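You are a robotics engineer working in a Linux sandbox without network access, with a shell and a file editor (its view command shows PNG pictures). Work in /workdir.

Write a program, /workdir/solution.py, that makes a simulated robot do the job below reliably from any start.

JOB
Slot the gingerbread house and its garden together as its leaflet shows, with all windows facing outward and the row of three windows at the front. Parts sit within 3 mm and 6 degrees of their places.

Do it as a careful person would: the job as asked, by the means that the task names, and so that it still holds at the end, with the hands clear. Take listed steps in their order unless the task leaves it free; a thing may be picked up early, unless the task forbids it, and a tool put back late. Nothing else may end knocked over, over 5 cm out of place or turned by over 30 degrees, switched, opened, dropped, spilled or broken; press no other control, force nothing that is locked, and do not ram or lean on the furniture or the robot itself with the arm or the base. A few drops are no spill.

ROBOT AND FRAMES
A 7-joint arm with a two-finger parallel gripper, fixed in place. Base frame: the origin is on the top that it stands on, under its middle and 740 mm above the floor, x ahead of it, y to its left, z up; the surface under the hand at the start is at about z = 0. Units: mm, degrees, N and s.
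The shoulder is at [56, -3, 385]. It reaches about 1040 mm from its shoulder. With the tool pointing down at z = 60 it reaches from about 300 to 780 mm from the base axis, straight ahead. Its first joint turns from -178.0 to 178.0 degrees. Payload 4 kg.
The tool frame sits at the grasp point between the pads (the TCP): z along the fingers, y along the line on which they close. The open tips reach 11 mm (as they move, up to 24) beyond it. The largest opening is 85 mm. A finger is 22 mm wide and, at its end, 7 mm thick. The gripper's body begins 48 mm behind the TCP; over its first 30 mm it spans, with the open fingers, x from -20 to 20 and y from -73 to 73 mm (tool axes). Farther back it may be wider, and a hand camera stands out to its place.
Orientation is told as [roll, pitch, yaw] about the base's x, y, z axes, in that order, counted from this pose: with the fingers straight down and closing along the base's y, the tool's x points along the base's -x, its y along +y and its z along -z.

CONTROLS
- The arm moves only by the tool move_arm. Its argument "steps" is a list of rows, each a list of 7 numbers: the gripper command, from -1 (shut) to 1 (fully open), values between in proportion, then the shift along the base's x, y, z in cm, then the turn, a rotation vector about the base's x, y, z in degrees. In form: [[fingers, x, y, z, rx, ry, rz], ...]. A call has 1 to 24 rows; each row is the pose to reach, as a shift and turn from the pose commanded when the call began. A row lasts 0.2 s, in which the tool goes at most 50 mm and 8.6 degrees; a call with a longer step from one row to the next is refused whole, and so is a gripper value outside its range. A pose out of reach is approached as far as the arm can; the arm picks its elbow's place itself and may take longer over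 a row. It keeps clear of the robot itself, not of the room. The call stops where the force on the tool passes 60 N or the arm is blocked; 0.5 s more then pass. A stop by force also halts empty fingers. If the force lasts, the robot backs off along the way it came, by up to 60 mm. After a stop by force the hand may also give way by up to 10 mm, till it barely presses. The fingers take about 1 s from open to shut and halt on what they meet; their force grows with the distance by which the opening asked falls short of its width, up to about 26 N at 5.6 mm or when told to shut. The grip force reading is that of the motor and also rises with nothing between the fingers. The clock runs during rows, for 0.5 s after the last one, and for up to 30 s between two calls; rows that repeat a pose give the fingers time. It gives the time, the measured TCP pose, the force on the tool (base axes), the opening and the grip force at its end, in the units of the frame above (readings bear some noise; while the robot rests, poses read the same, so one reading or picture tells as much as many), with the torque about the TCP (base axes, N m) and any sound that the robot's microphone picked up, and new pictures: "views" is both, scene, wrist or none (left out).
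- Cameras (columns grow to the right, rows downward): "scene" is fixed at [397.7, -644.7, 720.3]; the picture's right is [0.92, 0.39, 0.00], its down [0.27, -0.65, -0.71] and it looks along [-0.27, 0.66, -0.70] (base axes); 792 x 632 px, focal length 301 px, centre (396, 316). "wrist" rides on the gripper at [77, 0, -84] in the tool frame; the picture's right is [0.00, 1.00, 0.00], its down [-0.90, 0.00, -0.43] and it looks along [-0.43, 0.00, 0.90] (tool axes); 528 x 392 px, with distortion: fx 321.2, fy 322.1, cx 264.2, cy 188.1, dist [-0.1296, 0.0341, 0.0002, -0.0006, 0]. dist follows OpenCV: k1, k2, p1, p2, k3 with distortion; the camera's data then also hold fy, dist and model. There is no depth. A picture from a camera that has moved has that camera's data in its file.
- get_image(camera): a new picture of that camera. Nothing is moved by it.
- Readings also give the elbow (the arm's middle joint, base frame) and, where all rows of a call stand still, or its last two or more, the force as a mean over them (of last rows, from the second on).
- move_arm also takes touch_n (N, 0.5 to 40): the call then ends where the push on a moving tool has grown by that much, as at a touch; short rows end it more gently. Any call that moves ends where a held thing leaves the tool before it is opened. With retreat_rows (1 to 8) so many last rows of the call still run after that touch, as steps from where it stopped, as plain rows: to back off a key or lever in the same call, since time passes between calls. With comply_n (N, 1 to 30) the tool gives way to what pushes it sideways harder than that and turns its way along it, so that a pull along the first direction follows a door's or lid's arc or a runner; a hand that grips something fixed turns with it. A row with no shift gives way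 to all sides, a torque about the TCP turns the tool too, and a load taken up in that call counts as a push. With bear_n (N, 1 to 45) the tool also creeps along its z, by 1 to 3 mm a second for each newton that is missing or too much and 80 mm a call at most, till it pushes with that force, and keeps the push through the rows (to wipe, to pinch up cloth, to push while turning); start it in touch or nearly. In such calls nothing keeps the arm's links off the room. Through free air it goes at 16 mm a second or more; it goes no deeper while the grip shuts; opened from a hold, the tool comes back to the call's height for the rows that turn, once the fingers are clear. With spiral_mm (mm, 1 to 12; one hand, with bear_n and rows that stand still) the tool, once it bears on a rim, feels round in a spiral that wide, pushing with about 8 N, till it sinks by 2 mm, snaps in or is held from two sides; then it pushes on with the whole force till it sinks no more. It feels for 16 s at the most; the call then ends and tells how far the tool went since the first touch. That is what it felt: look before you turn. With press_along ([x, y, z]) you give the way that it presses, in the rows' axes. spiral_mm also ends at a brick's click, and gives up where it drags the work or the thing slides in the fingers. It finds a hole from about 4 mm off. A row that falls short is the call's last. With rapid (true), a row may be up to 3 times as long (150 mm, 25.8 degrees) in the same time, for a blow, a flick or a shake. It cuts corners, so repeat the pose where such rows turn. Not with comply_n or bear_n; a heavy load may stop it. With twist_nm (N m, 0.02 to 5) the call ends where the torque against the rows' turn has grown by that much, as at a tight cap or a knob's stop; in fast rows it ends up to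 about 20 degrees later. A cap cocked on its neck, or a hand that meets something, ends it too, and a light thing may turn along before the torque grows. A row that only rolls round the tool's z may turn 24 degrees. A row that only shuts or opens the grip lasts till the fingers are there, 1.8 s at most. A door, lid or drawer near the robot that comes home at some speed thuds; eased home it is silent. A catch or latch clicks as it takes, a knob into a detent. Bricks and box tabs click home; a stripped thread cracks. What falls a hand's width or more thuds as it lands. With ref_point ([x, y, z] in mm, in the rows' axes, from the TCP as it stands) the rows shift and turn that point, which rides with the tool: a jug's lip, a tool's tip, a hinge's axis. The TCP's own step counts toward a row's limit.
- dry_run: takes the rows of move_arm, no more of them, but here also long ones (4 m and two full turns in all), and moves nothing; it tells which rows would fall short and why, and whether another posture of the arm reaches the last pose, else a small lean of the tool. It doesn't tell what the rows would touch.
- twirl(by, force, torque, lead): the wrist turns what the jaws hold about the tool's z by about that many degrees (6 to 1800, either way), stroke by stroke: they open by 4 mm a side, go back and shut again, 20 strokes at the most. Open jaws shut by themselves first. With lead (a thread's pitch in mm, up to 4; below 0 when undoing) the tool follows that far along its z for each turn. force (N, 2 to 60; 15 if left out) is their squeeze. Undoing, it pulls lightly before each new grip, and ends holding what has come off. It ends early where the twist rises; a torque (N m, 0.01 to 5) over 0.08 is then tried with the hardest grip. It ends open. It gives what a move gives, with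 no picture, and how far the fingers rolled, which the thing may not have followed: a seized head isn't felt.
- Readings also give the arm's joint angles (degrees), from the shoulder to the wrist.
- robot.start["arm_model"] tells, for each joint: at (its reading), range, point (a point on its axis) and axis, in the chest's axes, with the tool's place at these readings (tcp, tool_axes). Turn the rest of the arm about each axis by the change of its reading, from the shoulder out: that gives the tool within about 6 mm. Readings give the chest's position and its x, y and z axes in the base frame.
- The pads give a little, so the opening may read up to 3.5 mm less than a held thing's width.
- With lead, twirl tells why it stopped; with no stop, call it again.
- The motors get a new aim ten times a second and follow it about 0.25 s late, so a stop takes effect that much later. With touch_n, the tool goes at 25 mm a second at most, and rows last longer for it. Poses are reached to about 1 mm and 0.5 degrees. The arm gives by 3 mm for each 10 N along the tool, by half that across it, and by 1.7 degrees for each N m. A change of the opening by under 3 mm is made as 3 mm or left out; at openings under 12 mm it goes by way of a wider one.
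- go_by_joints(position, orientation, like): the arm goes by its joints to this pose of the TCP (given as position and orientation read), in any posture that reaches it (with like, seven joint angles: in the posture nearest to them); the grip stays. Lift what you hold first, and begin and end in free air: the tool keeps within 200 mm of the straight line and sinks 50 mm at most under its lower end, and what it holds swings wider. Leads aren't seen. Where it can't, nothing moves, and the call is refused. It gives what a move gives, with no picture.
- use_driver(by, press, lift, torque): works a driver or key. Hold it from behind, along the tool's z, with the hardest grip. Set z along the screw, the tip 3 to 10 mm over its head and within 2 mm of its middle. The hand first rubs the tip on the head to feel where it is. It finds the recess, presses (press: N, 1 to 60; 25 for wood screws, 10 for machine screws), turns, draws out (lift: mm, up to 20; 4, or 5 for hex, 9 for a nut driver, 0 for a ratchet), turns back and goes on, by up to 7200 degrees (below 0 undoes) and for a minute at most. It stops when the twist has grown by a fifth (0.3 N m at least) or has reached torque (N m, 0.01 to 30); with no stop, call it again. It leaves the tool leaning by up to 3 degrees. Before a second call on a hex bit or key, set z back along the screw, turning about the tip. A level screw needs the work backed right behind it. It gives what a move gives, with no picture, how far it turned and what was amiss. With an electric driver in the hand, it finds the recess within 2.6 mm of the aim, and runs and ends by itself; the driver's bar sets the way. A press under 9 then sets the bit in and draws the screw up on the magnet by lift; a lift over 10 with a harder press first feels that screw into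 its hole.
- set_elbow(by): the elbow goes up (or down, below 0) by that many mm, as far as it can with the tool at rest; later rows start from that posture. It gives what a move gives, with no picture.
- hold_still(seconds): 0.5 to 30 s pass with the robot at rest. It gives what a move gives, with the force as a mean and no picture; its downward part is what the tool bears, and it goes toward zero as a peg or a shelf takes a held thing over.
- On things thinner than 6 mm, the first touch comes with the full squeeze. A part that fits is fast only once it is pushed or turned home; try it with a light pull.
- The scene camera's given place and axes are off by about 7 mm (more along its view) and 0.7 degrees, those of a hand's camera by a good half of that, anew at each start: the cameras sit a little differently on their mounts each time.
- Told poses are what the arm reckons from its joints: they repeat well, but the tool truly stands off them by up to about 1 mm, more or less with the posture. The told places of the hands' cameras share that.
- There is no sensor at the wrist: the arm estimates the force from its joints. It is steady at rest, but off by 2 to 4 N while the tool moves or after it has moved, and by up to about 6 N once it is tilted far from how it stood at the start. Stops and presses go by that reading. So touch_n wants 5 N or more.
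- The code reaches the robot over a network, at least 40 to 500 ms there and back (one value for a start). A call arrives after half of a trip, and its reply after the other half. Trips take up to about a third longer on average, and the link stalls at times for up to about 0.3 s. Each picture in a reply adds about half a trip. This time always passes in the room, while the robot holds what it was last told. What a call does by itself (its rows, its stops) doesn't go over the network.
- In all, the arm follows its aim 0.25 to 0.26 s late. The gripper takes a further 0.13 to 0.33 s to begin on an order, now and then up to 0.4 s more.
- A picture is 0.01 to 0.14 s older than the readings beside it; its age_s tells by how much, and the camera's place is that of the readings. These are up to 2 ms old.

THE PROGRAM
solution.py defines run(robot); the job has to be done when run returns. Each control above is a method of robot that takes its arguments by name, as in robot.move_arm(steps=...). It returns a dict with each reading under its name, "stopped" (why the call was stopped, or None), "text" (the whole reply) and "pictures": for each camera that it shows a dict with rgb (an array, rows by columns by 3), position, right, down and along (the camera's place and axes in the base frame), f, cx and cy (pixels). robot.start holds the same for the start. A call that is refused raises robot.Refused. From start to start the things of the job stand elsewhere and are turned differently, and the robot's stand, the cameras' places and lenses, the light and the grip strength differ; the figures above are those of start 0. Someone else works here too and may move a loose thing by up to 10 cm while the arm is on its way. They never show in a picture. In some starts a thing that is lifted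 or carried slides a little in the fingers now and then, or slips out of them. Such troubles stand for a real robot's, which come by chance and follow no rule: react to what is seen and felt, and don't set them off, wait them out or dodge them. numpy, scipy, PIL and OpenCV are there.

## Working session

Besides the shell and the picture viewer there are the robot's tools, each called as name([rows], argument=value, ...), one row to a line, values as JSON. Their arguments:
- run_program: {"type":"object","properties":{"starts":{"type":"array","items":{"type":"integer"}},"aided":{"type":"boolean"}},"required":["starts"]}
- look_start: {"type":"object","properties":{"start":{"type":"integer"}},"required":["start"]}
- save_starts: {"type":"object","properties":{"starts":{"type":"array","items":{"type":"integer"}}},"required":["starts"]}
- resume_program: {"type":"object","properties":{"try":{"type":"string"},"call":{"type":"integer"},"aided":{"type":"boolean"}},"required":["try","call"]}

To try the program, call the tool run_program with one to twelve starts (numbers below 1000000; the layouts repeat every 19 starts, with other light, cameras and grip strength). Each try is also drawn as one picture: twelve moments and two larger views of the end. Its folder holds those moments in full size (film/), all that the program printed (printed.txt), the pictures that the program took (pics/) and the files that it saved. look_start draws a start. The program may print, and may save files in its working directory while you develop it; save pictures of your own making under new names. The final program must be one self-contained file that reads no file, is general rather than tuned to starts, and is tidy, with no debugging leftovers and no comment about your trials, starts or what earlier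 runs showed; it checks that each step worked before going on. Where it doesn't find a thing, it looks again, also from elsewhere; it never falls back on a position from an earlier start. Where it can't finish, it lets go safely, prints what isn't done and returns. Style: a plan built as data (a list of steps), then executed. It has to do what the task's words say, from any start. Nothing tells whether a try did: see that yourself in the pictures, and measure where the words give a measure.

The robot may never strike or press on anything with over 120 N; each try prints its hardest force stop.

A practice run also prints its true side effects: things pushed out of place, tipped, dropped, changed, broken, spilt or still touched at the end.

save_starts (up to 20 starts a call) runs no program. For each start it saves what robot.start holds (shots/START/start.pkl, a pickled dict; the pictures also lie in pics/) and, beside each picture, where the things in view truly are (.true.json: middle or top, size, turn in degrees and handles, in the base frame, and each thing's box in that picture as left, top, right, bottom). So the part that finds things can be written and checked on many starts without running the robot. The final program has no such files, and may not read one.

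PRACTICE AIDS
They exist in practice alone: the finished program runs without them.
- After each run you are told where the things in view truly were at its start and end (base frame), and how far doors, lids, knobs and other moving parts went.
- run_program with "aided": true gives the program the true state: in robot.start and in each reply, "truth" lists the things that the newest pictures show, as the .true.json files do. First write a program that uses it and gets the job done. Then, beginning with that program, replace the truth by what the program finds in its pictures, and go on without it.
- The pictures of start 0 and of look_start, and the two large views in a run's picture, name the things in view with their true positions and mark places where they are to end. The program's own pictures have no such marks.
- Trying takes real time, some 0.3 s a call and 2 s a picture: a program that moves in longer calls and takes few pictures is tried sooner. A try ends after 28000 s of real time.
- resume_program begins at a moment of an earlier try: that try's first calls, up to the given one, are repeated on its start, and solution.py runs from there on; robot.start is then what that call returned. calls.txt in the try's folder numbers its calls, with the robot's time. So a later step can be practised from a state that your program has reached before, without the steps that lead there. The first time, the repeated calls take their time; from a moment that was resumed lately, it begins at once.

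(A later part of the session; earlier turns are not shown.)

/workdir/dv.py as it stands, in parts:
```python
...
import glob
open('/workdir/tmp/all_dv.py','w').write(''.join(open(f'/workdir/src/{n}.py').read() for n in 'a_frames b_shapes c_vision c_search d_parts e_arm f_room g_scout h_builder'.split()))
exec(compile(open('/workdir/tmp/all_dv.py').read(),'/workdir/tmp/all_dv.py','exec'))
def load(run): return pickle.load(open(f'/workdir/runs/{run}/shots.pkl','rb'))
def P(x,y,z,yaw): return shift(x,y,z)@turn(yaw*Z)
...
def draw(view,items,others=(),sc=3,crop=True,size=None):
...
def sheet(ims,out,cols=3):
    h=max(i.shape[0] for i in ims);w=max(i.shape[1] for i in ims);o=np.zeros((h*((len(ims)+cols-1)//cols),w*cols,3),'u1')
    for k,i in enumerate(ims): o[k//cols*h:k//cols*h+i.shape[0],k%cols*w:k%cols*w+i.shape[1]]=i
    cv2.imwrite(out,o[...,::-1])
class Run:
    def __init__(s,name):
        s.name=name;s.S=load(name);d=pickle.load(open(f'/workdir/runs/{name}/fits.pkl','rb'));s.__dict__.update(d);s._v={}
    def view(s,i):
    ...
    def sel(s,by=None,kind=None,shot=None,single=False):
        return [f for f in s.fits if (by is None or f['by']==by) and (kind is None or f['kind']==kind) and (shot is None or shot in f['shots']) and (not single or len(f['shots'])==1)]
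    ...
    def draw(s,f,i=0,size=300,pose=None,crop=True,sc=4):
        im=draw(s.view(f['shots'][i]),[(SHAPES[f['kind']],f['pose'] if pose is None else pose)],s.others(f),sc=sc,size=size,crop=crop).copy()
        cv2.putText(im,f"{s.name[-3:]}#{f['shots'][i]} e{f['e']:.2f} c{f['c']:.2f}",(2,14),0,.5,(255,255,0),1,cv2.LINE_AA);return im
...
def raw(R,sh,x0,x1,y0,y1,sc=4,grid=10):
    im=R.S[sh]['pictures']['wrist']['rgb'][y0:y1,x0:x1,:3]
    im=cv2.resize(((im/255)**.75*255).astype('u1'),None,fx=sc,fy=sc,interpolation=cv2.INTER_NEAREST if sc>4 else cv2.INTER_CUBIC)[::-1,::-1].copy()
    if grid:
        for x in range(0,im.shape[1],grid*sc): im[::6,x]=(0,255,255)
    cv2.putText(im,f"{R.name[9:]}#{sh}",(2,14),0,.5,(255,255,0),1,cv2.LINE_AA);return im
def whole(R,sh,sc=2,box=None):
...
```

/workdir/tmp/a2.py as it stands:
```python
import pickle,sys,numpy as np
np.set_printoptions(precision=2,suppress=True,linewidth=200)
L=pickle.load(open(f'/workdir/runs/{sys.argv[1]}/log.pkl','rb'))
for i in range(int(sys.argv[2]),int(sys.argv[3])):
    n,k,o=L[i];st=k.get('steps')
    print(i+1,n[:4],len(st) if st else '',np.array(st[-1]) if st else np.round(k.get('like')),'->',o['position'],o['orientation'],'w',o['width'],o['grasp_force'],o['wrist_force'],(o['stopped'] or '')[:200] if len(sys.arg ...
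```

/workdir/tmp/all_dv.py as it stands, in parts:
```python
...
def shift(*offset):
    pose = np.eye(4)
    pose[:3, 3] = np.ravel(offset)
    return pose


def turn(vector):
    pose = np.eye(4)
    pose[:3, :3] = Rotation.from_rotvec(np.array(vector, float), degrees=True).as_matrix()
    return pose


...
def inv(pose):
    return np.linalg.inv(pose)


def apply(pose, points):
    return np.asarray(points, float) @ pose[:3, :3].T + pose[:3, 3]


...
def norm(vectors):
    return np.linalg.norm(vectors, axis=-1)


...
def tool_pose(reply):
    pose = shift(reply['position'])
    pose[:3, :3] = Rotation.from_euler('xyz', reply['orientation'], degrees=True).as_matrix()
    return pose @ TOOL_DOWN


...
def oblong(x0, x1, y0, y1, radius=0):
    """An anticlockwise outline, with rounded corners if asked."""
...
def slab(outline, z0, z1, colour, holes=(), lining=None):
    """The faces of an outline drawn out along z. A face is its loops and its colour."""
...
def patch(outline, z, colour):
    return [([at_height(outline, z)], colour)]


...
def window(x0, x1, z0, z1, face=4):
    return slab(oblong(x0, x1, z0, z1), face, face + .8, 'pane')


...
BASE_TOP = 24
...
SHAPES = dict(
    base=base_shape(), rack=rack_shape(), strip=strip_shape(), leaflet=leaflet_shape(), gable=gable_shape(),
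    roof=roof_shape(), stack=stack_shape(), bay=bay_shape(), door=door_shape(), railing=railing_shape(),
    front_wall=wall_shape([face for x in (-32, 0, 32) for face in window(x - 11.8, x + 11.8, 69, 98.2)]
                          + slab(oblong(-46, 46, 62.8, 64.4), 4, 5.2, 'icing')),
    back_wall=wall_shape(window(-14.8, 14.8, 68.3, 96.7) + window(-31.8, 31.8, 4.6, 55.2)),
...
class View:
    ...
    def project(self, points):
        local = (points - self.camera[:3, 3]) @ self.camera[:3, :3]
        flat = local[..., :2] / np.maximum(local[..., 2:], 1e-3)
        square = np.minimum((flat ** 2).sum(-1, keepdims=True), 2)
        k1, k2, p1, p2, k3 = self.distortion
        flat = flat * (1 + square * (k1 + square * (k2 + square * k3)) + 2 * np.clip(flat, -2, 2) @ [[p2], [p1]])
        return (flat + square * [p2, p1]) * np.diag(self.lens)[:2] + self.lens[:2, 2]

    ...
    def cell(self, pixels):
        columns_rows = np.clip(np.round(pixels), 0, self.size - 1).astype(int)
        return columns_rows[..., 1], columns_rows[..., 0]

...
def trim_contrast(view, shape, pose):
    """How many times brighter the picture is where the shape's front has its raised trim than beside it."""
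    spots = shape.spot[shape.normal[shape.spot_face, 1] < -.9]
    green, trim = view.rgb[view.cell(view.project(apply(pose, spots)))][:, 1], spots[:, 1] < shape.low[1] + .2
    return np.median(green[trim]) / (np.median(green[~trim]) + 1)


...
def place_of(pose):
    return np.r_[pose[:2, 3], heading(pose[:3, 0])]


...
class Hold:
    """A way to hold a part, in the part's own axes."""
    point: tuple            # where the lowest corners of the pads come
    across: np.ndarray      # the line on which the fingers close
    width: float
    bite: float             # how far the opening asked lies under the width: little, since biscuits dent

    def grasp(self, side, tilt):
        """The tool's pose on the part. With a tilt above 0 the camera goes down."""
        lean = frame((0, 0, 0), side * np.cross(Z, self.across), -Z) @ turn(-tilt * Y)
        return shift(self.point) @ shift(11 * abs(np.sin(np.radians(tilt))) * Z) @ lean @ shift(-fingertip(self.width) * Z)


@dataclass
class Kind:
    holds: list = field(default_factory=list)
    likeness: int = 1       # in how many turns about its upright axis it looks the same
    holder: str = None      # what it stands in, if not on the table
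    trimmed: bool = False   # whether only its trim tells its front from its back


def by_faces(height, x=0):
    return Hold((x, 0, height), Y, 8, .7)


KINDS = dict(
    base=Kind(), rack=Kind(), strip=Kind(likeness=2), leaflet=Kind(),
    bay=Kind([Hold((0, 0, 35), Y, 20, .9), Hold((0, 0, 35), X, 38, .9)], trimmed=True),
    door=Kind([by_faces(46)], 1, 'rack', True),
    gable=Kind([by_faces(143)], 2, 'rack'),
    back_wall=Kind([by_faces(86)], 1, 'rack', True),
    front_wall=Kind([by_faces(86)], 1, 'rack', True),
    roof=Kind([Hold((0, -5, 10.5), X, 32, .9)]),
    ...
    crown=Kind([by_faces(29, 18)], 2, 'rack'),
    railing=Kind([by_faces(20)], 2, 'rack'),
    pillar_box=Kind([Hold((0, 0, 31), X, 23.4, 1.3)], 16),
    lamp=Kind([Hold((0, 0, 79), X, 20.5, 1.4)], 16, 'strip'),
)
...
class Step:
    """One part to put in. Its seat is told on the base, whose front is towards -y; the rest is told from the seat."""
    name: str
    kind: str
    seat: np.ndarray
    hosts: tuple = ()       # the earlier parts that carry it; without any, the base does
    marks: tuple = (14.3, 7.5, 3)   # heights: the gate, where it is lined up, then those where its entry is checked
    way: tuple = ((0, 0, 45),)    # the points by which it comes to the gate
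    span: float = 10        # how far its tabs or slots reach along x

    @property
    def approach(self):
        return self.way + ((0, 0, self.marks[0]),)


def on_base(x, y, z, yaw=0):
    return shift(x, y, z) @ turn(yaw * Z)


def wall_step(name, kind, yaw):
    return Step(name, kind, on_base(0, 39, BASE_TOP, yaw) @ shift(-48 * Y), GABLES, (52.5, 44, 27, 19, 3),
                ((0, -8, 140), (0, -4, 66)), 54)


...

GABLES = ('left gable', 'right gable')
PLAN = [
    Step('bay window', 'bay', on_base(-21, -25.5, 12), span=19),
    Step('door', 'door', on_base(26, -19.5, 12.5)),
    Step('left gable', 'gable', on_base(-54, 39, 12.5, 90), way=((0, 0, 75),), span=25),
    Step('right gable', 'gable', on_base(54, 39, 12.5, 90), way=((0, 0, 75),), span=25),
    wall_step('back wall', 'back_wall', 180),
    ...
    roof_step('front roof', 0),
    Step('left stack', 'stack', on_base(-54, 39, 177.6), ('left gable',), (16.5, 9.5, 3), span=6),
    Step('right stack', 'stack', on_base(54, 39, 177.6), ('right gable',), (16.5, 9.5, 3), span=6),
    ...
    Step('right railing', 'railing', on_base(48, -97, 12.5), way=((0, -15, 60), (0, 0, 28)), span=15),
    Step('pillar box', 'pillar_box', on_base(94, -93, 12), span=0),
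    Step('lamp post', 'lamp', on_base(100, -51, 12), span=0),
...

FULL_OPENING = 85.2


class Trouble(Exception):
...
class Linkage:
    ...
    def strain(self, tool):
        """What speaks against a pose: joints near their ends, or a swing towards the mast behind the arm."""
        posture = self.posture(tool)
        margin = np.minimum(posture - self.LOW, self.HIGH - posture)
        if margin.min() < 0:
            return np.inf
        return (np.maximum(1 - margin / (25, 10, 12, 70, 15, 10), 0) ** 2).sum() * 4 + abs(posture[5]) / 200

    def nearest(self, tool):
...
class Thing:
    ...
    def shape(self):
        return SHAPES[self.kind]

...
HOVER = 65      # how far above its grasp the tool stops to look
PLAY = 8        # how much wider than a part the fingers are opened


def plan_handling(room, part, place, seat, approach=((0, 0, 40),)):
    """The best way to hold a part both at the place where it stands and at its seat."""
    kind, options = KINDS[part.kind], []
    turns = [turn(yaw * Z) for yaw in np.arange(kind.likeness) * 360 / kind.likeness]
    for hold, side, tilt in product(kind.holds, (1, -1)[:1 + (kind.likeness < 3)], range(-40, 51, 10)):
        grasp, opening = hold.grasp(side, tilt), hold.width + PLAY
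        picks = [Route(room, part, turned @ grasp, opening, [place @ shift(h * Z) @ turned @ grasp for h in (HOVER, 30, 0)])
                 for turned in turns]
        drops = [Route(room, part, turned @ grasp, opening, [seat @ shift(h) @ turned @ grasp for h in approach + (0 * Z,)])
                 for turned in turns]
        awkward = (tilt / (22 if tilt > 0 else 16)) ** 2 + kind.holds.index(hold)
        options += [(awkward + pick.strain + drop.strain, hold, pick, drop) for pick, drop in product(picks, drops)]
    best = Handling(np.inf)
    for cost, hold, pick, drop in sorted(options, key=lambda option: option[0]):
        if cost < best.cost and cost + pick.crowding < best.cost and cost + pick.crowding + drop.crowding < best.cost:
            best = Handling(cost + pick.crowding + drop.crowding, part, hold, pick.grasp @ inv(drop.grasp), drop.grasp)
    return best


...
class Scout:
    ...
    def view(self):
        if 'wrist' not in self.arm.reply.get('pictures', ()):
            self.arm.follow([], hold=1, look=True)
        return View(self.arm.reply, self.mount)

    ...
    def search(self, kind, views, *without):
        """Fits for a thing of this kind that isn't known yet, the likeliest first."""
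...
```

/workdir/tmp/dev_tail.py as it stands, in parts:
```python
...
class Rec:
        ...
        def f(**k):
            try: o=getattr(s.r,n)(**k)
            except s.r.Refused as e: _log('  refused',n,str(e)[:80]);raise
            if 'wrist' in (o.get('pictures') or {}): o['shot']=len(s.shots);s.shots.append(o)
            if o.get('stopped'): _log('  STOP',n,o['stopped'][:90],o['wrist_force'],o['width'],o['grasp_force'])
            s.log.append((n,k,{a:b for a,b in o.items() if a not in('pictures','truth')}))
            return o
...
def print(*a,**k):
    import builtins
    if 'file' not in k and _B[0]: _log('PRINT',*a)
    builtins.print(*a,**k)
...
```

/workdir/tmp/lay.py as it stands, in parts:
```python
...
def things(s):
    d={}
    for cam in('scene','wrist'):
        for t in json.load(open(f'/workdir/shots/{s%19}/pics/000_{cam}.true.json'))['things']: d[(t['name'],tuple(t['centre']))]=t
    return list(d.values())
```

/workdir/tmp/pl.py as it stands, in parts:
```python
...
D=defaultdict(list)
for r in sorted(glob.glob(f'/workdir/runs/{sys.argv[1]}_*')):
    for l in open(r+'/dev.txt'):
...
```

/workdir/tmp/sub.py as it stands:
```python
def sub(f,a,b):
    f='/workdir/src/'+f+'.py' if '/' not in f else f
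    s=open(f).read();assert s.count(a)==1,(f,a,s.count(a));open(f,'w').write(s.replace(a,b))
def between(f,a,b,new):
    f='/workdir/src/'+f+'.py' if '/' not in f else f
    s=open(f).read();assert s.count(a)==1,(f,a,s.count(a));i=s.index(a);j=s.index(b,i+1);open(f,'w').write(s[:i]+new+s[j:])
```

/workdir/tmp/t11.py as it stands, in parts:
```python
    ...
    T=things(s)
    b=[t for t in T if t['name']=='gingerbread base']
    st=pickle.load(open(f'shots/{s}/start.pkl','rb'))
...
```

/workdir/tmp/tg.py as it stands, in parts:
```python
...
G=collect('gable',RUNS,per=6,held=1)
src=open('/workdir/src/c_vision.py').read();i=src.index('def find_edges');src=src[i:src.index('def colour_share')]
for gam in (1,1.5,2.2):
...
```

View /workdir/tmp/o.png

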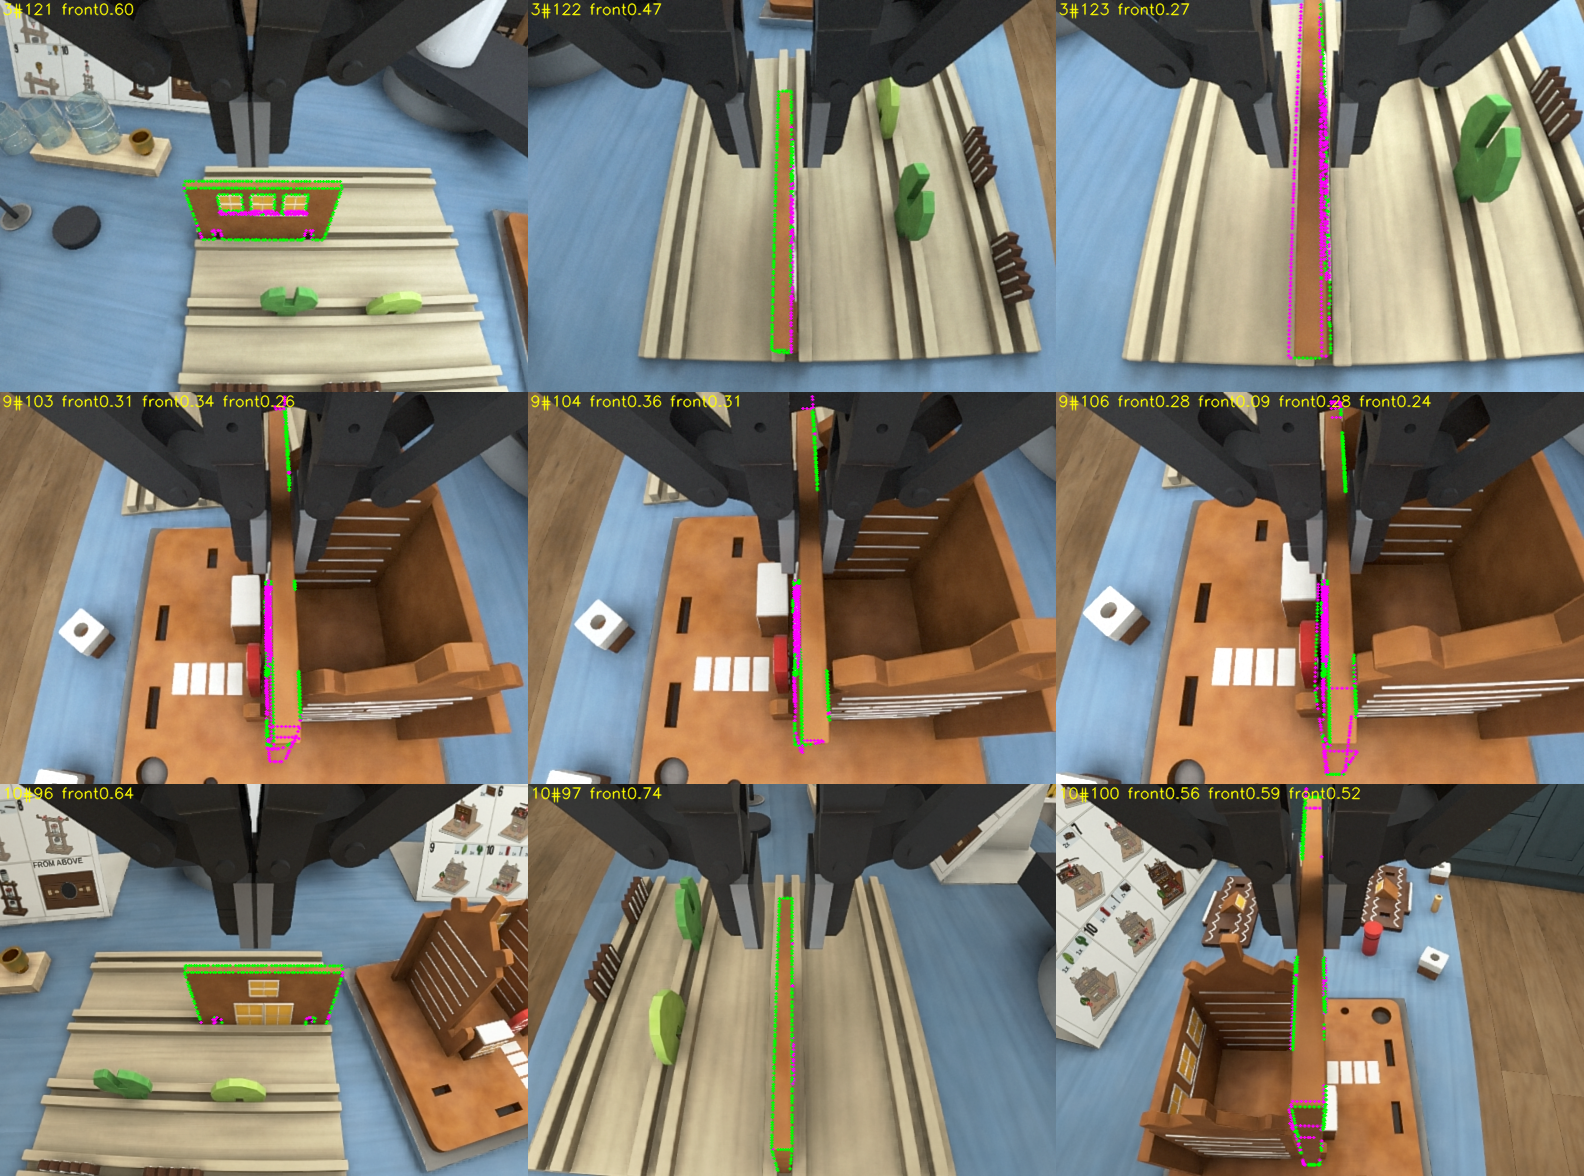

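```bash
cd /workdir
cat > tmp/a1.py <<'E'
exec(open('/workdir/dv.py').read())
ims=[]
for n,w,shots in (('019_start3','door',(58,60,61,62)),('019_start10','crown',(287,288,289,290,291)),('019_start9','crown',(237,244,245,246))):
    R=Run(n)
    for sh in shots:
        T=tool_pose(R.S[sh])
        print(n,sh,[(t['centre'],apply(inv(T),t['centre']).round(1),t.get('tilt')) for t in R.S[sh].get('truth',[]) if w in t['name']],len(R.S[sh]['truth']))
        if sh in(61,62,290,291,237,244): ims.append(whole(R,sh,2,(170,360,40,330)))
sheet(ims,'tmp/o.png',6)
E
python tmp/a1.py; grep -n "^\[17[0-6]|" runs/019_start3/dev.txt | cut -c1-150;  grep "^\[76[5-9]|\|^\[77[01]" runs/019_start10/dev.txt | cut -c1-150
```

```text
019_start3 58 [([173.0, 418.0, 60.0], array([-0.8,  0.9, 38. ]), 1)] 16
019_start3 60 [([173.0, 419.0, 60.0], array([-0.9,  1.4, 37.4]), 1)] 16
019_start3 61 [([173.0, 419.0, 60.0], array([-0.5,  1.6, 37.6]), 1)] 16
019_start3 62 [([172.0, 418.0, 53.0], array([-0.6,  0.4, 37.3]), 0)] 16
019_start10 287 [] 16
019_start10 288 [] 16
019_start10 289 [] 16
019_start10 290 [] 16
019_start10 291 [] 16
019_start9 237 [([439.0, 185.0, 119.0], array([-15. ,  -0.3,  34.8]), 1)] 16
019_start9 244 [([439.0, 184.0, 64.0], array([-15.3,  -0. ,  35.3]), 1)] 16
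019_start9 245 [([439.0, 184.0, 64.0], array([-46.3,   7.1, 176.9]), 0)] 16
019_start9 246 [([439.0, 184.0, 64.0], array([-48.1,   8. , 177.1]), 0)] 16
67:[171|57|357]   held door0.93/51 [-0.64 -0.11  0.07  0.12  0.34 -0.2 ] F 3.9 h 45.3 Wz 0.1
68:[171|57|357]   seat base0.90/490 off [-0.52 -0.71 45.08  0.12  0.51  0.08]
69:[172|58|359]   held door0.96/48 [-0.7  -0.62  0.07 -0.57  0.48  0.12] F 2.7 h 14.6 Wz 0.1
70:[172|58|359]   seat base0.92/490 off [-0.25 -0.28 14.67 -0.62  0.12 -0.02]
71:[173|59|361]   held door0.96/51 [-0.57 -0.07  0.15 -0.08  0.33 -0.47] F 3.7 h 14.0 Wz 0.1
72:[173|59|361]   seat base0.92/482 off [-0.4   0.49 13.99 -0.12 -0.01 -0.61]
73:[174|60|363]   held door0.97/48 [-0.57 -0.44  0.12 -0.41  0.28  0.24] F 3.4 h 14.2 Wz 0.7
74:[174|60|363]   seat base0.91/491 off [ 0.51 -0.5  14.18 -0.43 -0.07  0.09]
75:[175|61|364]   held door0.98/48 [-0.61 -0.54  0.1  -0.55  0.3   0.27] F 3.5 h 14.4 Wz 0.7
76:[175|61|364]   seat base0.92/490 off [ 0.04 -0.27 14.44 -0.6  -0.02  0.12]
77:[176|62|366]  ! see_held it has slid in the fingers [('door', 0.41), ('door', 0.59), ('door', 0.7), ('door', 0.33), ('door', 0.77)]
78:[176|62|366]  ! enter it has slid in the fingers [('door', 0.41), ('door', 0.59), ('door', 0.7), ('door', 0.33), ('door', 0.77)]
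[767|289|1667]   squeeze 0.8 4.5 8.0 tilt 20 8
[768|290|1669]   held crown0.75/47 [ 0.15  0.48  0.03  0.59 -0.09 -0.35] F 3.7 h -3.5 Wz -2.6
[771|291|1676]  ! see_held it has slid in the fingers [('crown', 0.24), ('crown', 0.18), ('crown', 0.68), ('crown', 0.9), ('crown', 0.77)]
[771|291|1676] PRINT crown: it has slid in the fingers
```

View /workdir/tmp/o.png

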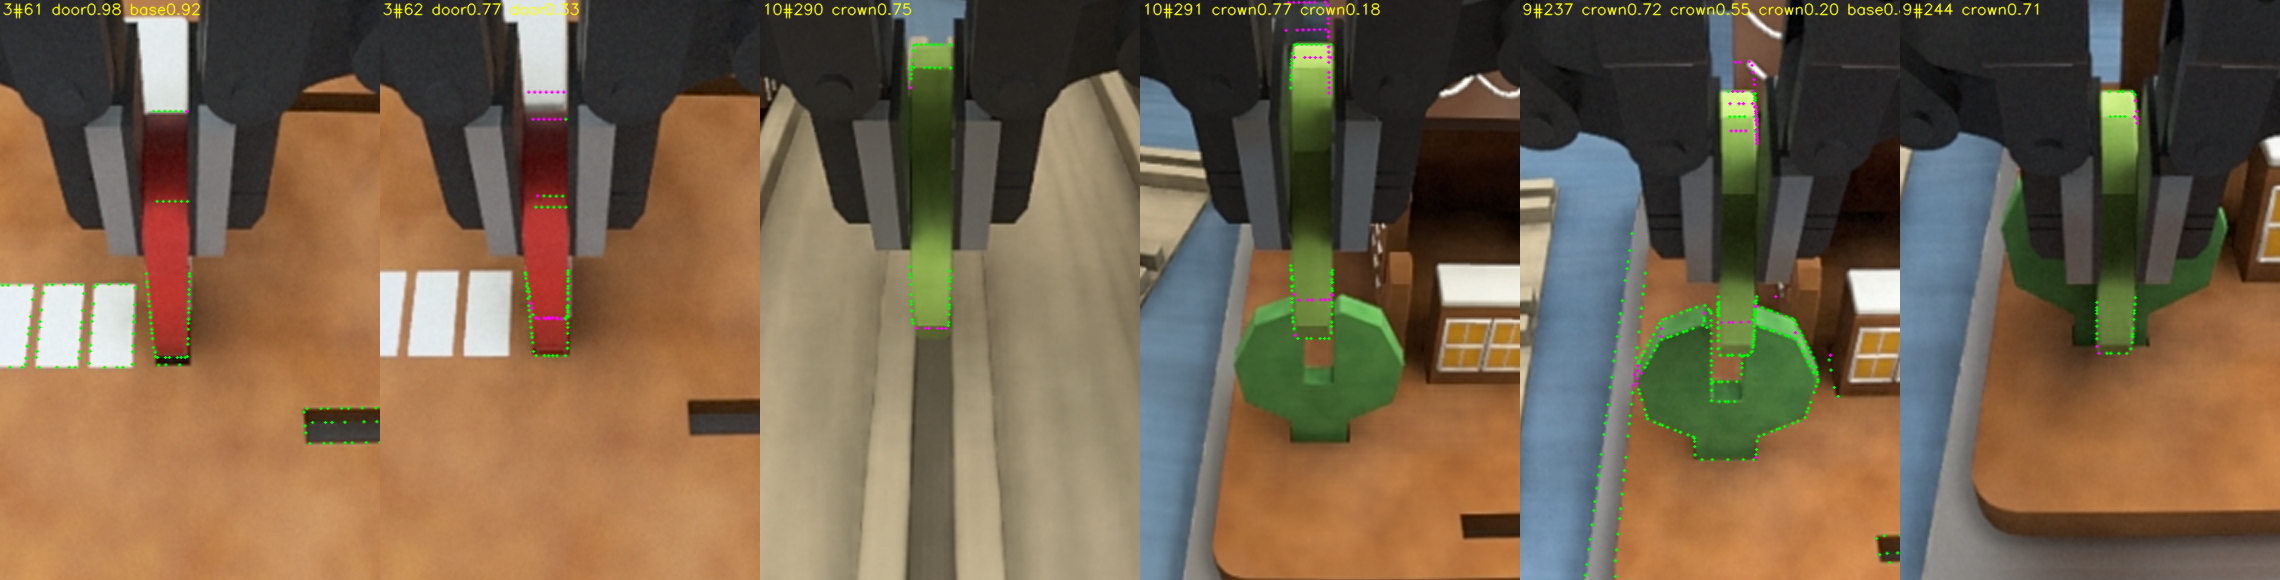

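```bash
cd /workdir; cat > tmp/a1.py <<'E'
exec(open('/workdir/dv.py').read())
ims=[]
for n,shots in (('019_start6',(477,480,481,482)),('019_start8',(412,413,414))):
    R=Run(n)
    for sh in shots: ims.append(raw(R,sh,215,315,70,300,3,0))
sheet(ims,'tmp/o.png',7)
E
python tmp/a1.py; python tmp/a2.py 019_start8 1139 1154 | awk '{print $1,$4,$(NF-6),$(NF-5),$(NF-4)}' | tr '\n' ';'; python tmp/a2.py 019_start8 1119 1122; grep "held pill" runs/019_start8/dev.txt | sed -n 1,9p | cut -c1-120
```

```text
1140 [-0.55 w 19.2 0.3;1141 [-0.33 w 28.3 0.1;1142 [-0.55 w 19.2 0.2;1143 [-0.33 w 28.3 0.0;1144 [-0.55 w 19.2 0.0;1145 [-0.33 w 28.3 0.1;1146 [-0.56 w 19.2 0.2;1147 [-0.33 w 28.3 0.0;1148 [-0.56 w 19.2 0.0;1149 [-0.33 w 28.3 0.1;1150 [-0.56 w 19.2 1.0;1151 [-0.33 w 28.7 0.0;1152 [-0.57 w 19.2 0.4;1153 [-0.33 w 28.0 0.0;1154 [-0.57 w 19.2 1.4;1120 move 5 [-0.56 -0.04 -0.02 -0.09 -0.   -0.   -0.  ] -> [386.0, 382.2, 128.5] [0.2, -0.7, -143.6] w 19.2 1.5 [-0.2, -0.6, -0.1] False
1121 move 3 [-0.56  0.   -0.   -0.64 -0.    0.    0.  ] -> [385.9, 381.8, 122.6] [0.2, -0.7, -143.6] w 19.2 1.5 [1.5, -0.5, 0.9] False
1122 move 3 [-0.56  0.   -0.   -0.45  0.    0.    0.  ] -> [386.3, 382.2, 118.0] [0.2, -0.7, -143.6] w 19.2 0.6 [1.6, -1.9, 1.5] False
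[1081|398|2316]   held pilla0.79/125 [ 0.21 -0.17  0.03 -0.1  -0.29  0.03] F 4.3 h 12.8 Wz -1.5
[1084|399|2325]   held pilla0.87/125 [ 0.35 -0.37  0.19 -0.34 -0.31  0.04] F 4.4 h 44.8 Wz -0.1
[1085|400|2327]   held pilla0.90/125 [ 0.44 -0.49  0.11 -0.49 -0.53  0.07] F 3.9 h 14.3 Wz -0.4
[1086|401|2329]   held pilla0.79/107 [ 0.23 -0.27  0.21 -0.22 -0.21  0.1 ] F 3.8 h 8.0 Wz -0.9
[1087|402|2331]   held pilla0.73/102 [ 0.19 -0.32 -0.03 -0.42 -0.38  0.18] F 4.4 h 2.9 Wz -2.3
[1088|403|2332]   held pilla0.80/99 [ 0.16 -0.22  0.14 -0.11 -0.38  0.12] F 4.1 h 0.5 Wz 1.9
```

View /workdir/tmp/o.png

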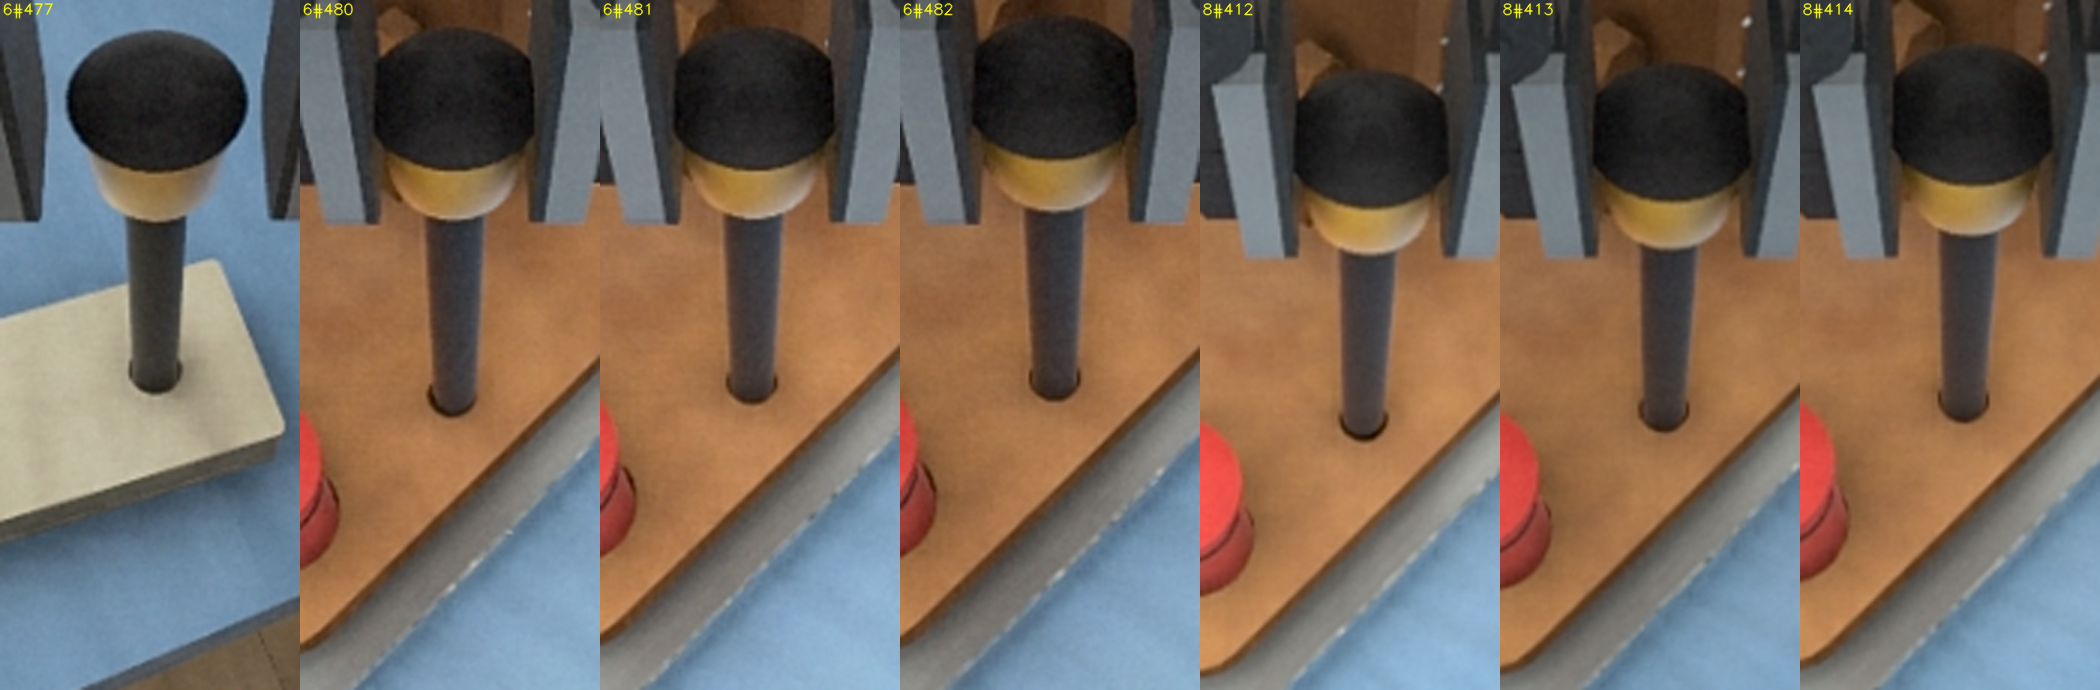

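```bash
cd /workdir; cat > tmp/a3.py <<'E'
exec(open('/workdir/dv.py').read())
import re
for r in sorted(glob.glob('runs/01[5-9]_*')):
    if not os.path.exists(r+'/log.pkl'): continue
    L=pickle.load(open(r+'/log.pkl','rb'));seen=set();n=0
    for i,(nm,k,o) in enumerate(L):
        t=o['text']
        if re.search('body|short|reach|blocked|itself',t):
            key=tuple(np.round(np.array(o['position'])/30))
            if key in seen: continue
            seen.add(key);n+=1
            m=re.search('[^\n]*(body|short|reach|blocked|itself)[^\n]*',t)[0]
            if n<4: print(r[5:],i+1,nm[:4],np.round(o['position']).astype(int),np.round(o['joint angles']).astype(int),m[:110])
E
python tmp/a3.py | cut -c1-220; grep -h refused runs/019*/dev.txt | sed 's/^\[[^]]*\]//' | sort | uniq -c; grep -c refused runs/019*/dev.txt | tr '\n' ' '
```

```text
019_start10 1339 move [198 609 156] [ 78  84   0   2   1 114   6] out of reach, approached as far as the arm can: row 1 (row 1: joint 4 at its end (1 is at the shoulder); short
019_start3 384 move [ 63 234 374] [ 99 -17  -1 128   9  58 136] out of reach, approached as far as the arm can: row 2 (row 2: the arm would meet the robot's body; short by 7.
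019_start3 963 move [-248  633  265] [108  70 -53  22  49  95   5] out of reach, approached as far as the arm can: row 8 (row 8: the arm would meet the robot's body; short by 10
019_start7 218 move [ 20 264 302] [ 62   4 -44 125  10  52 101] out of reach, approached as far as the arm can: row 18 (row 18: the arm would meet the robot's body; short by 
019_start7 398 move [ 23 268 373] [ 90  -4 -12 118   4  64 108] out of reach, approached as far as the arm can: row 19 (row 19: the arm would meet the robot's body; short by 
    116    refused go_by_joints it found no way there; nothing moved
runs/019_start10/dev.txt:0 runs/019_start11/dev.txt:3 runs/019_start3/dev.txt:49 runs/019_start4/dev.txt:4 runs/019_start6/dev.txt:2 runs/019_start7/dev.txt:53 runs/019_start8/dev.txt:5 runs/019_start9/dev.txt:0 
```

```bash
cd /workdir; cat > tmp/a1.py <<'E'
exec(open('/workdir/dv.py').read())
R=Run('019_start4')
print([(t['name'],t['centre'],t.get('yaw')) for s in R.S[:20] for t in s['truth'] if 'rack' in t['name'] or 'gable' in t['name']][:3],place_of(R.things[0][1]))
F=sorted(R.sel('settle','rack'),key=lambda f:-f['q']);f=F[0];print(f['shots'],[(place_of(g['start']).round(),place_of(g['pose']).round(),round(g['q'],2)) for g in F])
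ims=[R.draw(f,i,528,crop=False,sc=2) for i in range(4)]
for n in (3,4): ims.append(cv2.imread(f'shots/{n}/pics/000_scene.png')[...,::-1][60:452,130:658])
sheet(ims,'tmp/o.png',3)
E
ls shots/3/pics; python tmp/a1.py
```

```text
000_scene.json
000_scene.png
000_scene.true.json
000_wrist.json
000_wrist.png
000_wrist.true.json
[('gingerbread gable', [8.0, -287.0, 95.0], 31.0), ('gingerbread gable', [143.0, -207.0, 95.0], 31.0), ('gingerbread gable', [8.0, -287.0, 95.0], 31.0)] [ 393.09 -130.32   45.06]
[6, 5, 14, 13] [(array([ 167., -396., -149.]), array([ 153., -376., -149.]), 0.43), (array([ 167., -396.,   31.]), array([ 153., -376.,   31.]), 0.42), (array([ 167., -396.,  121.]), array([ 164., -391.,  121.]), 0.15), (array([ 154., -391.,  167.]), array([ 156., -392.,  166.]), 0.07), (array([ 154., -391.,   77.]), array([ 161., -388.,   76.]), 0.06), (array([ 167., -396.,  -59.]), array([ 166., -396.,  -59.]), 0.05), (array([ 154., -391., -103.]), array([ 152., -382., -100.]), 0.05), (array([ 154., -391.,  -13.]), array([ 159., -394.,  -13.]), 0.05)]
```

View /workdir/tmp/o.png

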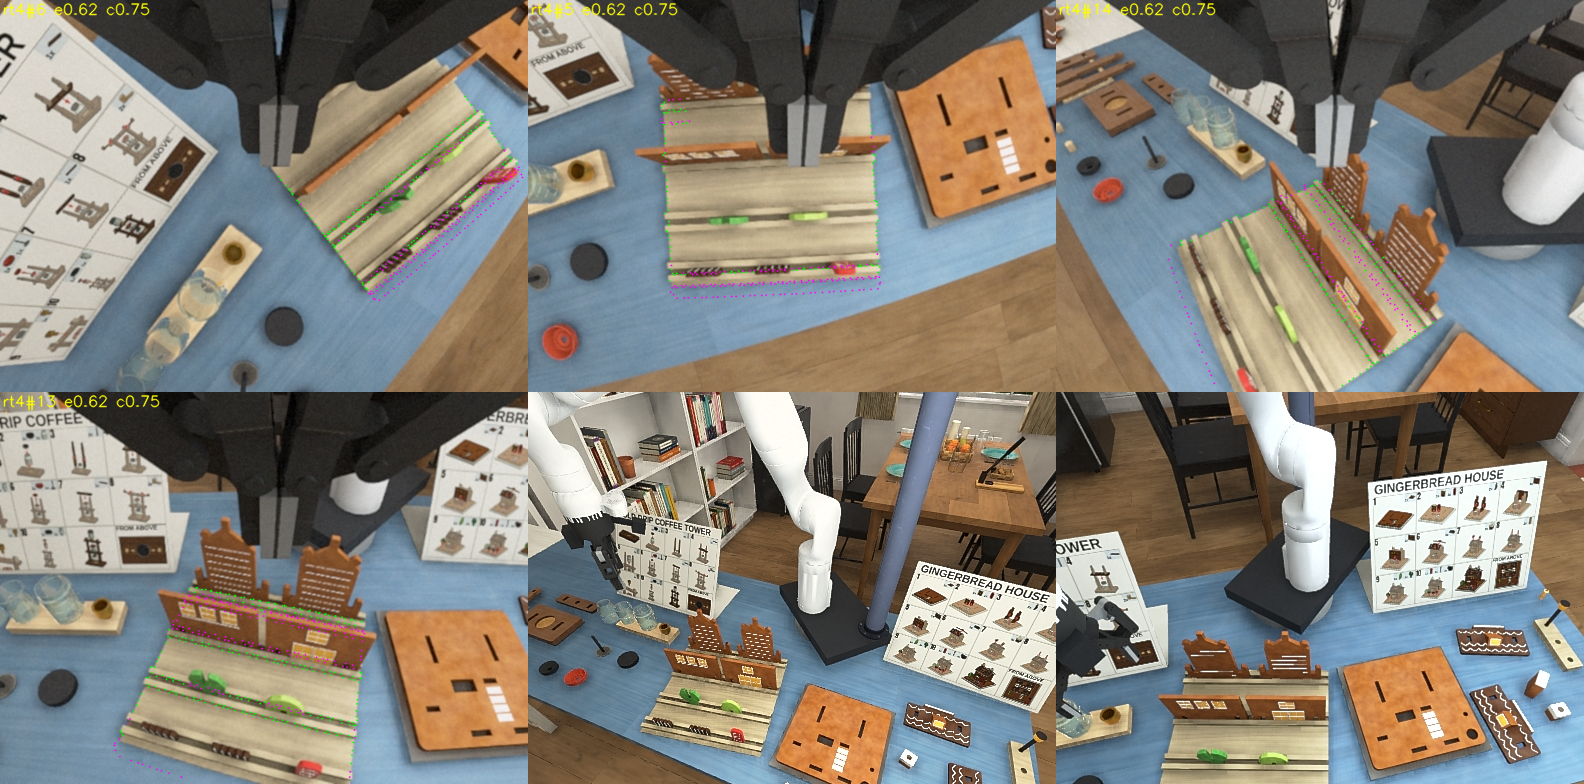

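```bash
cd /workdir; cat > tmp/fin.py <<'E'
# true end places of the parts, told from their planned seats (last picture that lists each)
exec(open('/workdir/dv.py').read())
WORD=dict(bay='bay',door='door',gable='gable',back_wall='back wall',front_wall='front wall',roof='roof',stack='stack',pot='pot',trunk='trunk',crown='crown',railing='railing',pillar_box='pillar',lamp='lamp')
out={s.name:[] for s in PLAN}
for r in sorted(glob.glob(f'runs/{sys.argv[1]}_*')):
    S=load(r[5:]);B=[t for s in S for t in s.get('truth',[]) if t['name']=='gingerbread base']
    if not B: continue
    base=P(*B[-1]['centre'][:2],0,B[-1]['yaw']);R=pickle.load(open(r+'/fits.pkl','rb'));mine=R['things'][0][1]
    base=min((base@turn(a*Z) for a in(0,90,180,270)),key=lambda b:norm(b[:3,0]-mine[:3,0]))
    for st in PLAN:
        goal=apply(st.seat,SHAPES[st.kind].middle)
        c=[(apply(inv(base),t['centre'])-goal,t['tilt']) for s in S for t in s.get('truth',[]) if WORD[st.kind] in t['name'] and 'stack' not in t['name'].replace(WORD[st.kind],'')]
        c=[x for x in c if norm(x[0])<12]
        if c: out[st.name].append(' '.join(f'{v:.0f}' for v in c[-1][0]+.001).replace('-0','0')+f'/{c[-1][1]}')
for k,v in out.items(): print(f'{k:13s}',' | '.join(v))
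E
python tmp/fin.py 019; for s in "8 13[2-4]" "11 20[4-6]"; do set -- $s; grep "|$2|" runs/019_start$1/dev.txt | cut -c1-110; done
```

```text
bay window    0 2 0/0 | 0 2 0/0 | 1 1 0/0 | 1 1 0/0 | 0 2 0/0 | 0 2 0/0 | 0 1 0/0
door          0 2 0/0 | 0 1 0/0 | 0 1 0/0 | 0 2 0/0 | 0 1 0/0 | 1 1 0/0 | -1 2 0/0
left gable    0 1 0/0 | 1 1 0/0 | 1 1 0/0 | 1 2 0/0 | 1 2 0/0 | 1 2 0/0 | 0 1 0/0
right gable   0 1 0/0 | 1 0 0/0 | 0 2 0/0 | 1 1 0/0 | 1 1 0/0 | 1 2 0/0 | -1 1 0/0
back wall     1 0 1/0 | 1 1 1/0 | 2 1 1/0 | 1 1 1/0 | 1 2 1/0 | -1 2 1/0
front wall    0 1 1/0 | 1 2 1/0 | 2 2 1/0 | 0 2 1/0 | 1 3 1/0 | -2 4 2/1
back roof     0 3 -1/38 | 1 2 -1/38 | 1 2 -1/38 | 1 2 -1/38 | 2 2 -1/38 | 1 3 -1/38 | 0 2 -1/38
front roof    0 0 -1/38 | 0 -1 -1/38 | 1 0 -1/38 | 1 0 -1/38 | 1 1 -1/38 | -1 -1 -1/38
left stack    1 1 0/0 | 2 0 0/0 | 1 2 0/0 | 2 1 0/0 | 1 2 0/0 | 0 0 0/0
right stack   0 1 0/0 | 1 0 0/0 | 1 2 0/0 | 0 1 0/0 | 1 2 0/0 | 0 0 0/0
left pot      1 0 0/0 | 0 0 0/0 | 1 2 0/0 | 2 1 0/0 | 2 2 0/0 | 0 1 0/0
right pot     1 1 0/0 | 1 0 0/0 | 1 2 0/0 | 0 1 0/0 | 1 2 0/0 | -2 1 0/0
trunk         0 2 0/0 | 0 1 0/0 | 1 1 0/0 | -1 2 0/0 | 0 2 0/0 | 0 2 0/0 | 0 1 0/0
crown         0 2 1/0
left railing  0 0 -1/0
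right railing 2 1 8/9 | 1 1 -1/0 | 0 0 -1/0 | 0 0 -1/0 | 0 2 -1/0
pillar box    
lamp post     0 2 9/0
[326|132|750]   track roof0.79/247 [ 0.45  0.43  0.29 -0.04 -0.24  0.15]
[326|132|750]   track pot0.76/25 [ 0.19  0.29 -0.01  0.07 -0.06 -0.13]
[329|133|758]   track roof0.86/597 [-0.36 -0.33  0.43 -0.04 -0.11 -0.15]
[330|134|761]   track roof0.00/622 [ 0.72  3.07  0.13  0.14  0.03 -0.14]
[331|134|762] PRINT front roof: it isn't where it was
[331|134|762] choose front roof [234.43 551.87  73.02] 0.0s
[492|204|917]   track stack0.83/95 [-0.19  1.27 -0.07  0.52 -0.02 -0.1 ]
[492|204|917]   track pilla1.00/41 [ 0.01  0.44  0.05 -0.05  0.01  3.64]
[495|205|922]   track stack0.90/142 [0.18 0.07 0.22 0.15 0.13 0.14]
[496|206|924]   track stack0.00/184 [-1.1  -0.04  0.07  0.03 -0.01  0.08]
[497|206|925] PRINT right stack: it isn't where it was
[497|206|925] choose right stack [ 783.99   65.2  -149.33] 0.1s
```

```bash
cd /workdir; cp -r src tmp/src_ctx7a; cat tmp/sub.py; cat tmp/ev.py; cat > tmp/e1.py <<'E'
exec(open('/workdir/tmp/sub.py').read())
sub('b_shapes',"""    return slab(oblong(x0, x1, z0, z1), face, face + .8, 'pane')""",
"""    return slab(oblong(x0, x1, z0, z1), face, face + .75, 'piping') + patch(oblong(x0, x1, z0, z1), face + .8, 'pane')""")
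sub('b_shapes',"slab(oblong(-46, 46, 62.8, 64.4), 4, 5.2, 'icing')","slab(oblong(-46, 46, 62.8, 64.4), 4, 5.2, 'piping')")
sub('c_vision',"""    green, trim = view.rgb[view.cell(view.project(apply(pose, spots)))][:, 1], spots[:, 1] < shape.low[1] + .2
""","""    green = view.rgb[view.cell(view.project(apply(pose, spots)))][:, 1]
    trim = spots[:, 1] < np.percentile(spots[:, 1], 80) - .2
""")
sub('d_parts',"""since biscuits dent
""","""since biscuits dent
    tilts: range = range(-40, 51, 10)
    play: float = 8         # how much wider the fingers are opened

    @property
    def opening(self):
        return self.width + self.play
""")
sub('d_parts',"""    trimmed: bool = False   # whether only its trim tells its front from its back
""","""    trims: tuple = ()       # where only the trim tells its front from its back: the kinds that share its outline
""")
sub('d_parts',"""def by_faces(height, x=0):
    return Hold((x, 0, height), Y, 8, .7)


KINDS""","""def by_faces(height, x=0, **options):
    return Hold((x, 0, height), Y, 8, .7, **options)


WALLS = ('back_wall', 'front_wall')
KINDS""")
sub('d_parts',"trimmed=True)","trims=('bay',))")
sub('d_parts',"[by_faces(46)], 1, 'rack', True","[by_faces(46)], 1, 'rack', ('door',)")
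sub('d_parts',"back_wall=Kind([by_faces(86)], 1, 'rack', True","back_wall=Kind([by_faces(86)], 1, 'rack', WALLS")
sub('d_parts',"front_wall=Kind([by_faces(86)], 1, 'rack', True","front_wall=Kind([by_faces(86)], 1, 'rack', WALLS")
sub('d_parts',"Kind([by_faces(20)]","Kind([by_faces(22, tilts=range(-10, 21, 10))]")
sub('d_parts',"Hold((0, 0, 79), X, 20.5, 1.4)","Hold((0, 0, 36), X, 9, .7, range(-10, 21, 10), 22)")
sub('d_parts',"(14.3, 7.5, 3)   #","(14.3, 7.5)      #")
sub('d_parts',"(52.5, 44, 27, 19, 3)","(52.5, 44, 27, 19)")
sub('d_parts',"""GABLES = (""","""def railing_step(name, x):
    \"\"\"A railing goes in leaning a little to the front, which keeps the hand off the eaves.\"\"\"
    seat = on_base(x, -97, BASE_TOP) @ turn(2.5 * X) @ shift(-11.5 * Z)
    return Step(name, 'railing', seat, way=((0, -12, 60), (0, -2, 26)), span=15)


GABLES = (""")
between('d_parts',"    Step('left stack'","    Step('pillar box'","""    Step('left stack', 'stack', on_base(-54, 39, 177.6), ('left gable',), (16.5, 9.5), span=6),
    Step('right stack', 'stack', on_base(54, 39, 177.6), ('right gable',), (16.5, 9.5), span=6),
    Step('left pot', 'pot', on_base(-54, 39, 195.6), ('left stack',), (13.5, 6), span=0),
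    Step('right pot', 'pot', on_base(54, 39, 195.6), ('right stack',), (13.5, 6), span=0),
    Step('trunk', 'trunk', on_base(-82, -59, 12), way=((-20, -20, 70), (0, 0, 34))),
    Step('crown', 'crown', on_base(-82, -59, 35.3, 90), ('trunk',), (55, 46, 22, 14), ((-15, 0, 75),), 4),
    railing_step('left railing', -20),
    railing_step('right railing', 48),
""")
sub('e_arm',"FULL_OPENING = 85.2\n","FULL_OPENING = 85.2\nMAST = np.array([-65, 120])     # it stands on the robot's foot\n")
sub('e_arm',"""joints near their ends, or a swing towards the mast behind the arm.\"\"\"
        posture = self.posture(tool)
        margin = np.minimum(posture - self.LOW, self.HIGH - posture)
        if margin.min() < 0:
            return np.inf
        return (np.maximum(1 - margin / (25, 10, 12, 70, 15, 10), 0) ** 2).sum() * 4 + abs(posture[5]) / 200
""","""joints near their ends, or the arm near the mast.\"\"\"
        posture = self.posture(tool)
        to_mast = norm(apply(tool, [0 * Z, -self.hand * Z])[:, :2] - MAST).min()
        margin = np.r_[np.minimum(posture - self.LOW, self.HIGH - posture), to_mast - 215]
        if margin.min() < 0:
            return np.inf
        return (np.maximum(1 - margin / (25, 10, 12, 70, 15, 10, 60), 0) ** 2).sum() * 4 + abs(posture[5]) / 200
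""")
sub('f_room',"PLAY = 8        # how much wider than a part the fingers are opened\n","")
sub('f_room',"""    for hold, side, tilt in product(kind.holds, (1, -1)[:1 + (kind.likeness < 3)], range(-40, 51, 10)):
        grasp, opening = hold.grasp(side, tilt), hold.width + PLAY
""","""    sides = (1, -1) if kind.likeness < 3 else (1,)
    for hold, side, tilt in [(hold, *way) for hold in kind.holds for way in product(sides, hold.tilts)]:
        grasp, opening = hold.grasp(side, tilt), hold.opening
""")
E
python tmp/e1.py
```

```text
def sub(f,a,b):
    f='/workdir/src/'+f+'.py' if '/' not in f else f
    s=open(f).read();assert s.count(a)==1,(f,a,s.count(a));open(f,'w').write(s.replace(a,b))
def between(f,a,b,new):
    f='/workdir/src/'+f+'.py' if '/' not in f else f
    s=open(f).read();assert s.count(a)==1,(f,a,s.count(a));i=s.index(a);j=s.index(b,i+1);open(f,'w').write(s[:i]+new+s[j:])
exec(open('/workdir/tmp/data.py').read())
class Fake:
    def __init__(s,st): s.start=st
for name in sys.argv[1:]:
    r=Run(name);st=pickle.load(open(f"shots/{int(name.split('start')[1])%19}/start.pkl",'rb'))
    n=[f for f in r.fits if f['by']=='calibrate'];V=[r.view(i) for i in sorted({f['shots'][0] for f in n})];T=truth(r.S[:len(V)+1])
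    b=Builder(Fake(st));b.mount=r.mount;b.base=Thing('base',r.things[0][1]);b.room.things.append(b.base);b.room.floor=0;line=name[4:]+': '
    for kind in ['leaflet']*2+sorted(['rack','strip']+[s.kind for s in PLAN],key=lambda kind: -SHAPES[kind].radius - 1000 * (kind in SLOTS)):
        F=b.search(kind,V);f=F[0];e=[six_of(inv(p)@f.pose) for k,p in T if k==kind];e=min(e,key=lambda e:norm(e[:2]),default=None)
        L=finder_for(kind).likeness(V,np.array([place_of(x.pose) for x in F]))
        n=sum(s.kind==kind for s in PLAN)+(kind=='leaflet')*2-len(b.room.all(kind))
        bad='' if e is None or (norm(e[:2])<3 and (KINDS[kind].likeness>1 or abs(e[5])<8)) else f' BAD{e[[0,1,5]].round()}'
        alt=[(x.quality,l) for x,l in zip(F,L) if norm((x.pose-f.pose)[:2,3])>SHAPES[kind].radius/3]
        line+=f'{kind[:5]} {f.quality*100:.0f}/{L[0]*100:.0f}'+(f'({alt[0][0]*100:.0f}/{alt[0][1]*100:.0f})' if alt and n<=1 else '')+bad+' '
        b.room.things.append(Thing(kind,f.pose,b.holder_of(kind)))
    print(line)
    line='   plan: '
    for step in PLAN:
        p=b.choose(step);h=b.handling(step,p,p.pose)
        line+=f"{step.kind[:4]} {h.cost:.0f}/"+(f"{angle(h.grasp[:3,2],-Z)*np.sign(-h.grasp[2,0]):.0f} " if h.part else 'NONE ')
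        p.pose=b.seat(step);p.holder=b.base;b.placed[step.name]=p
    print(line)
```

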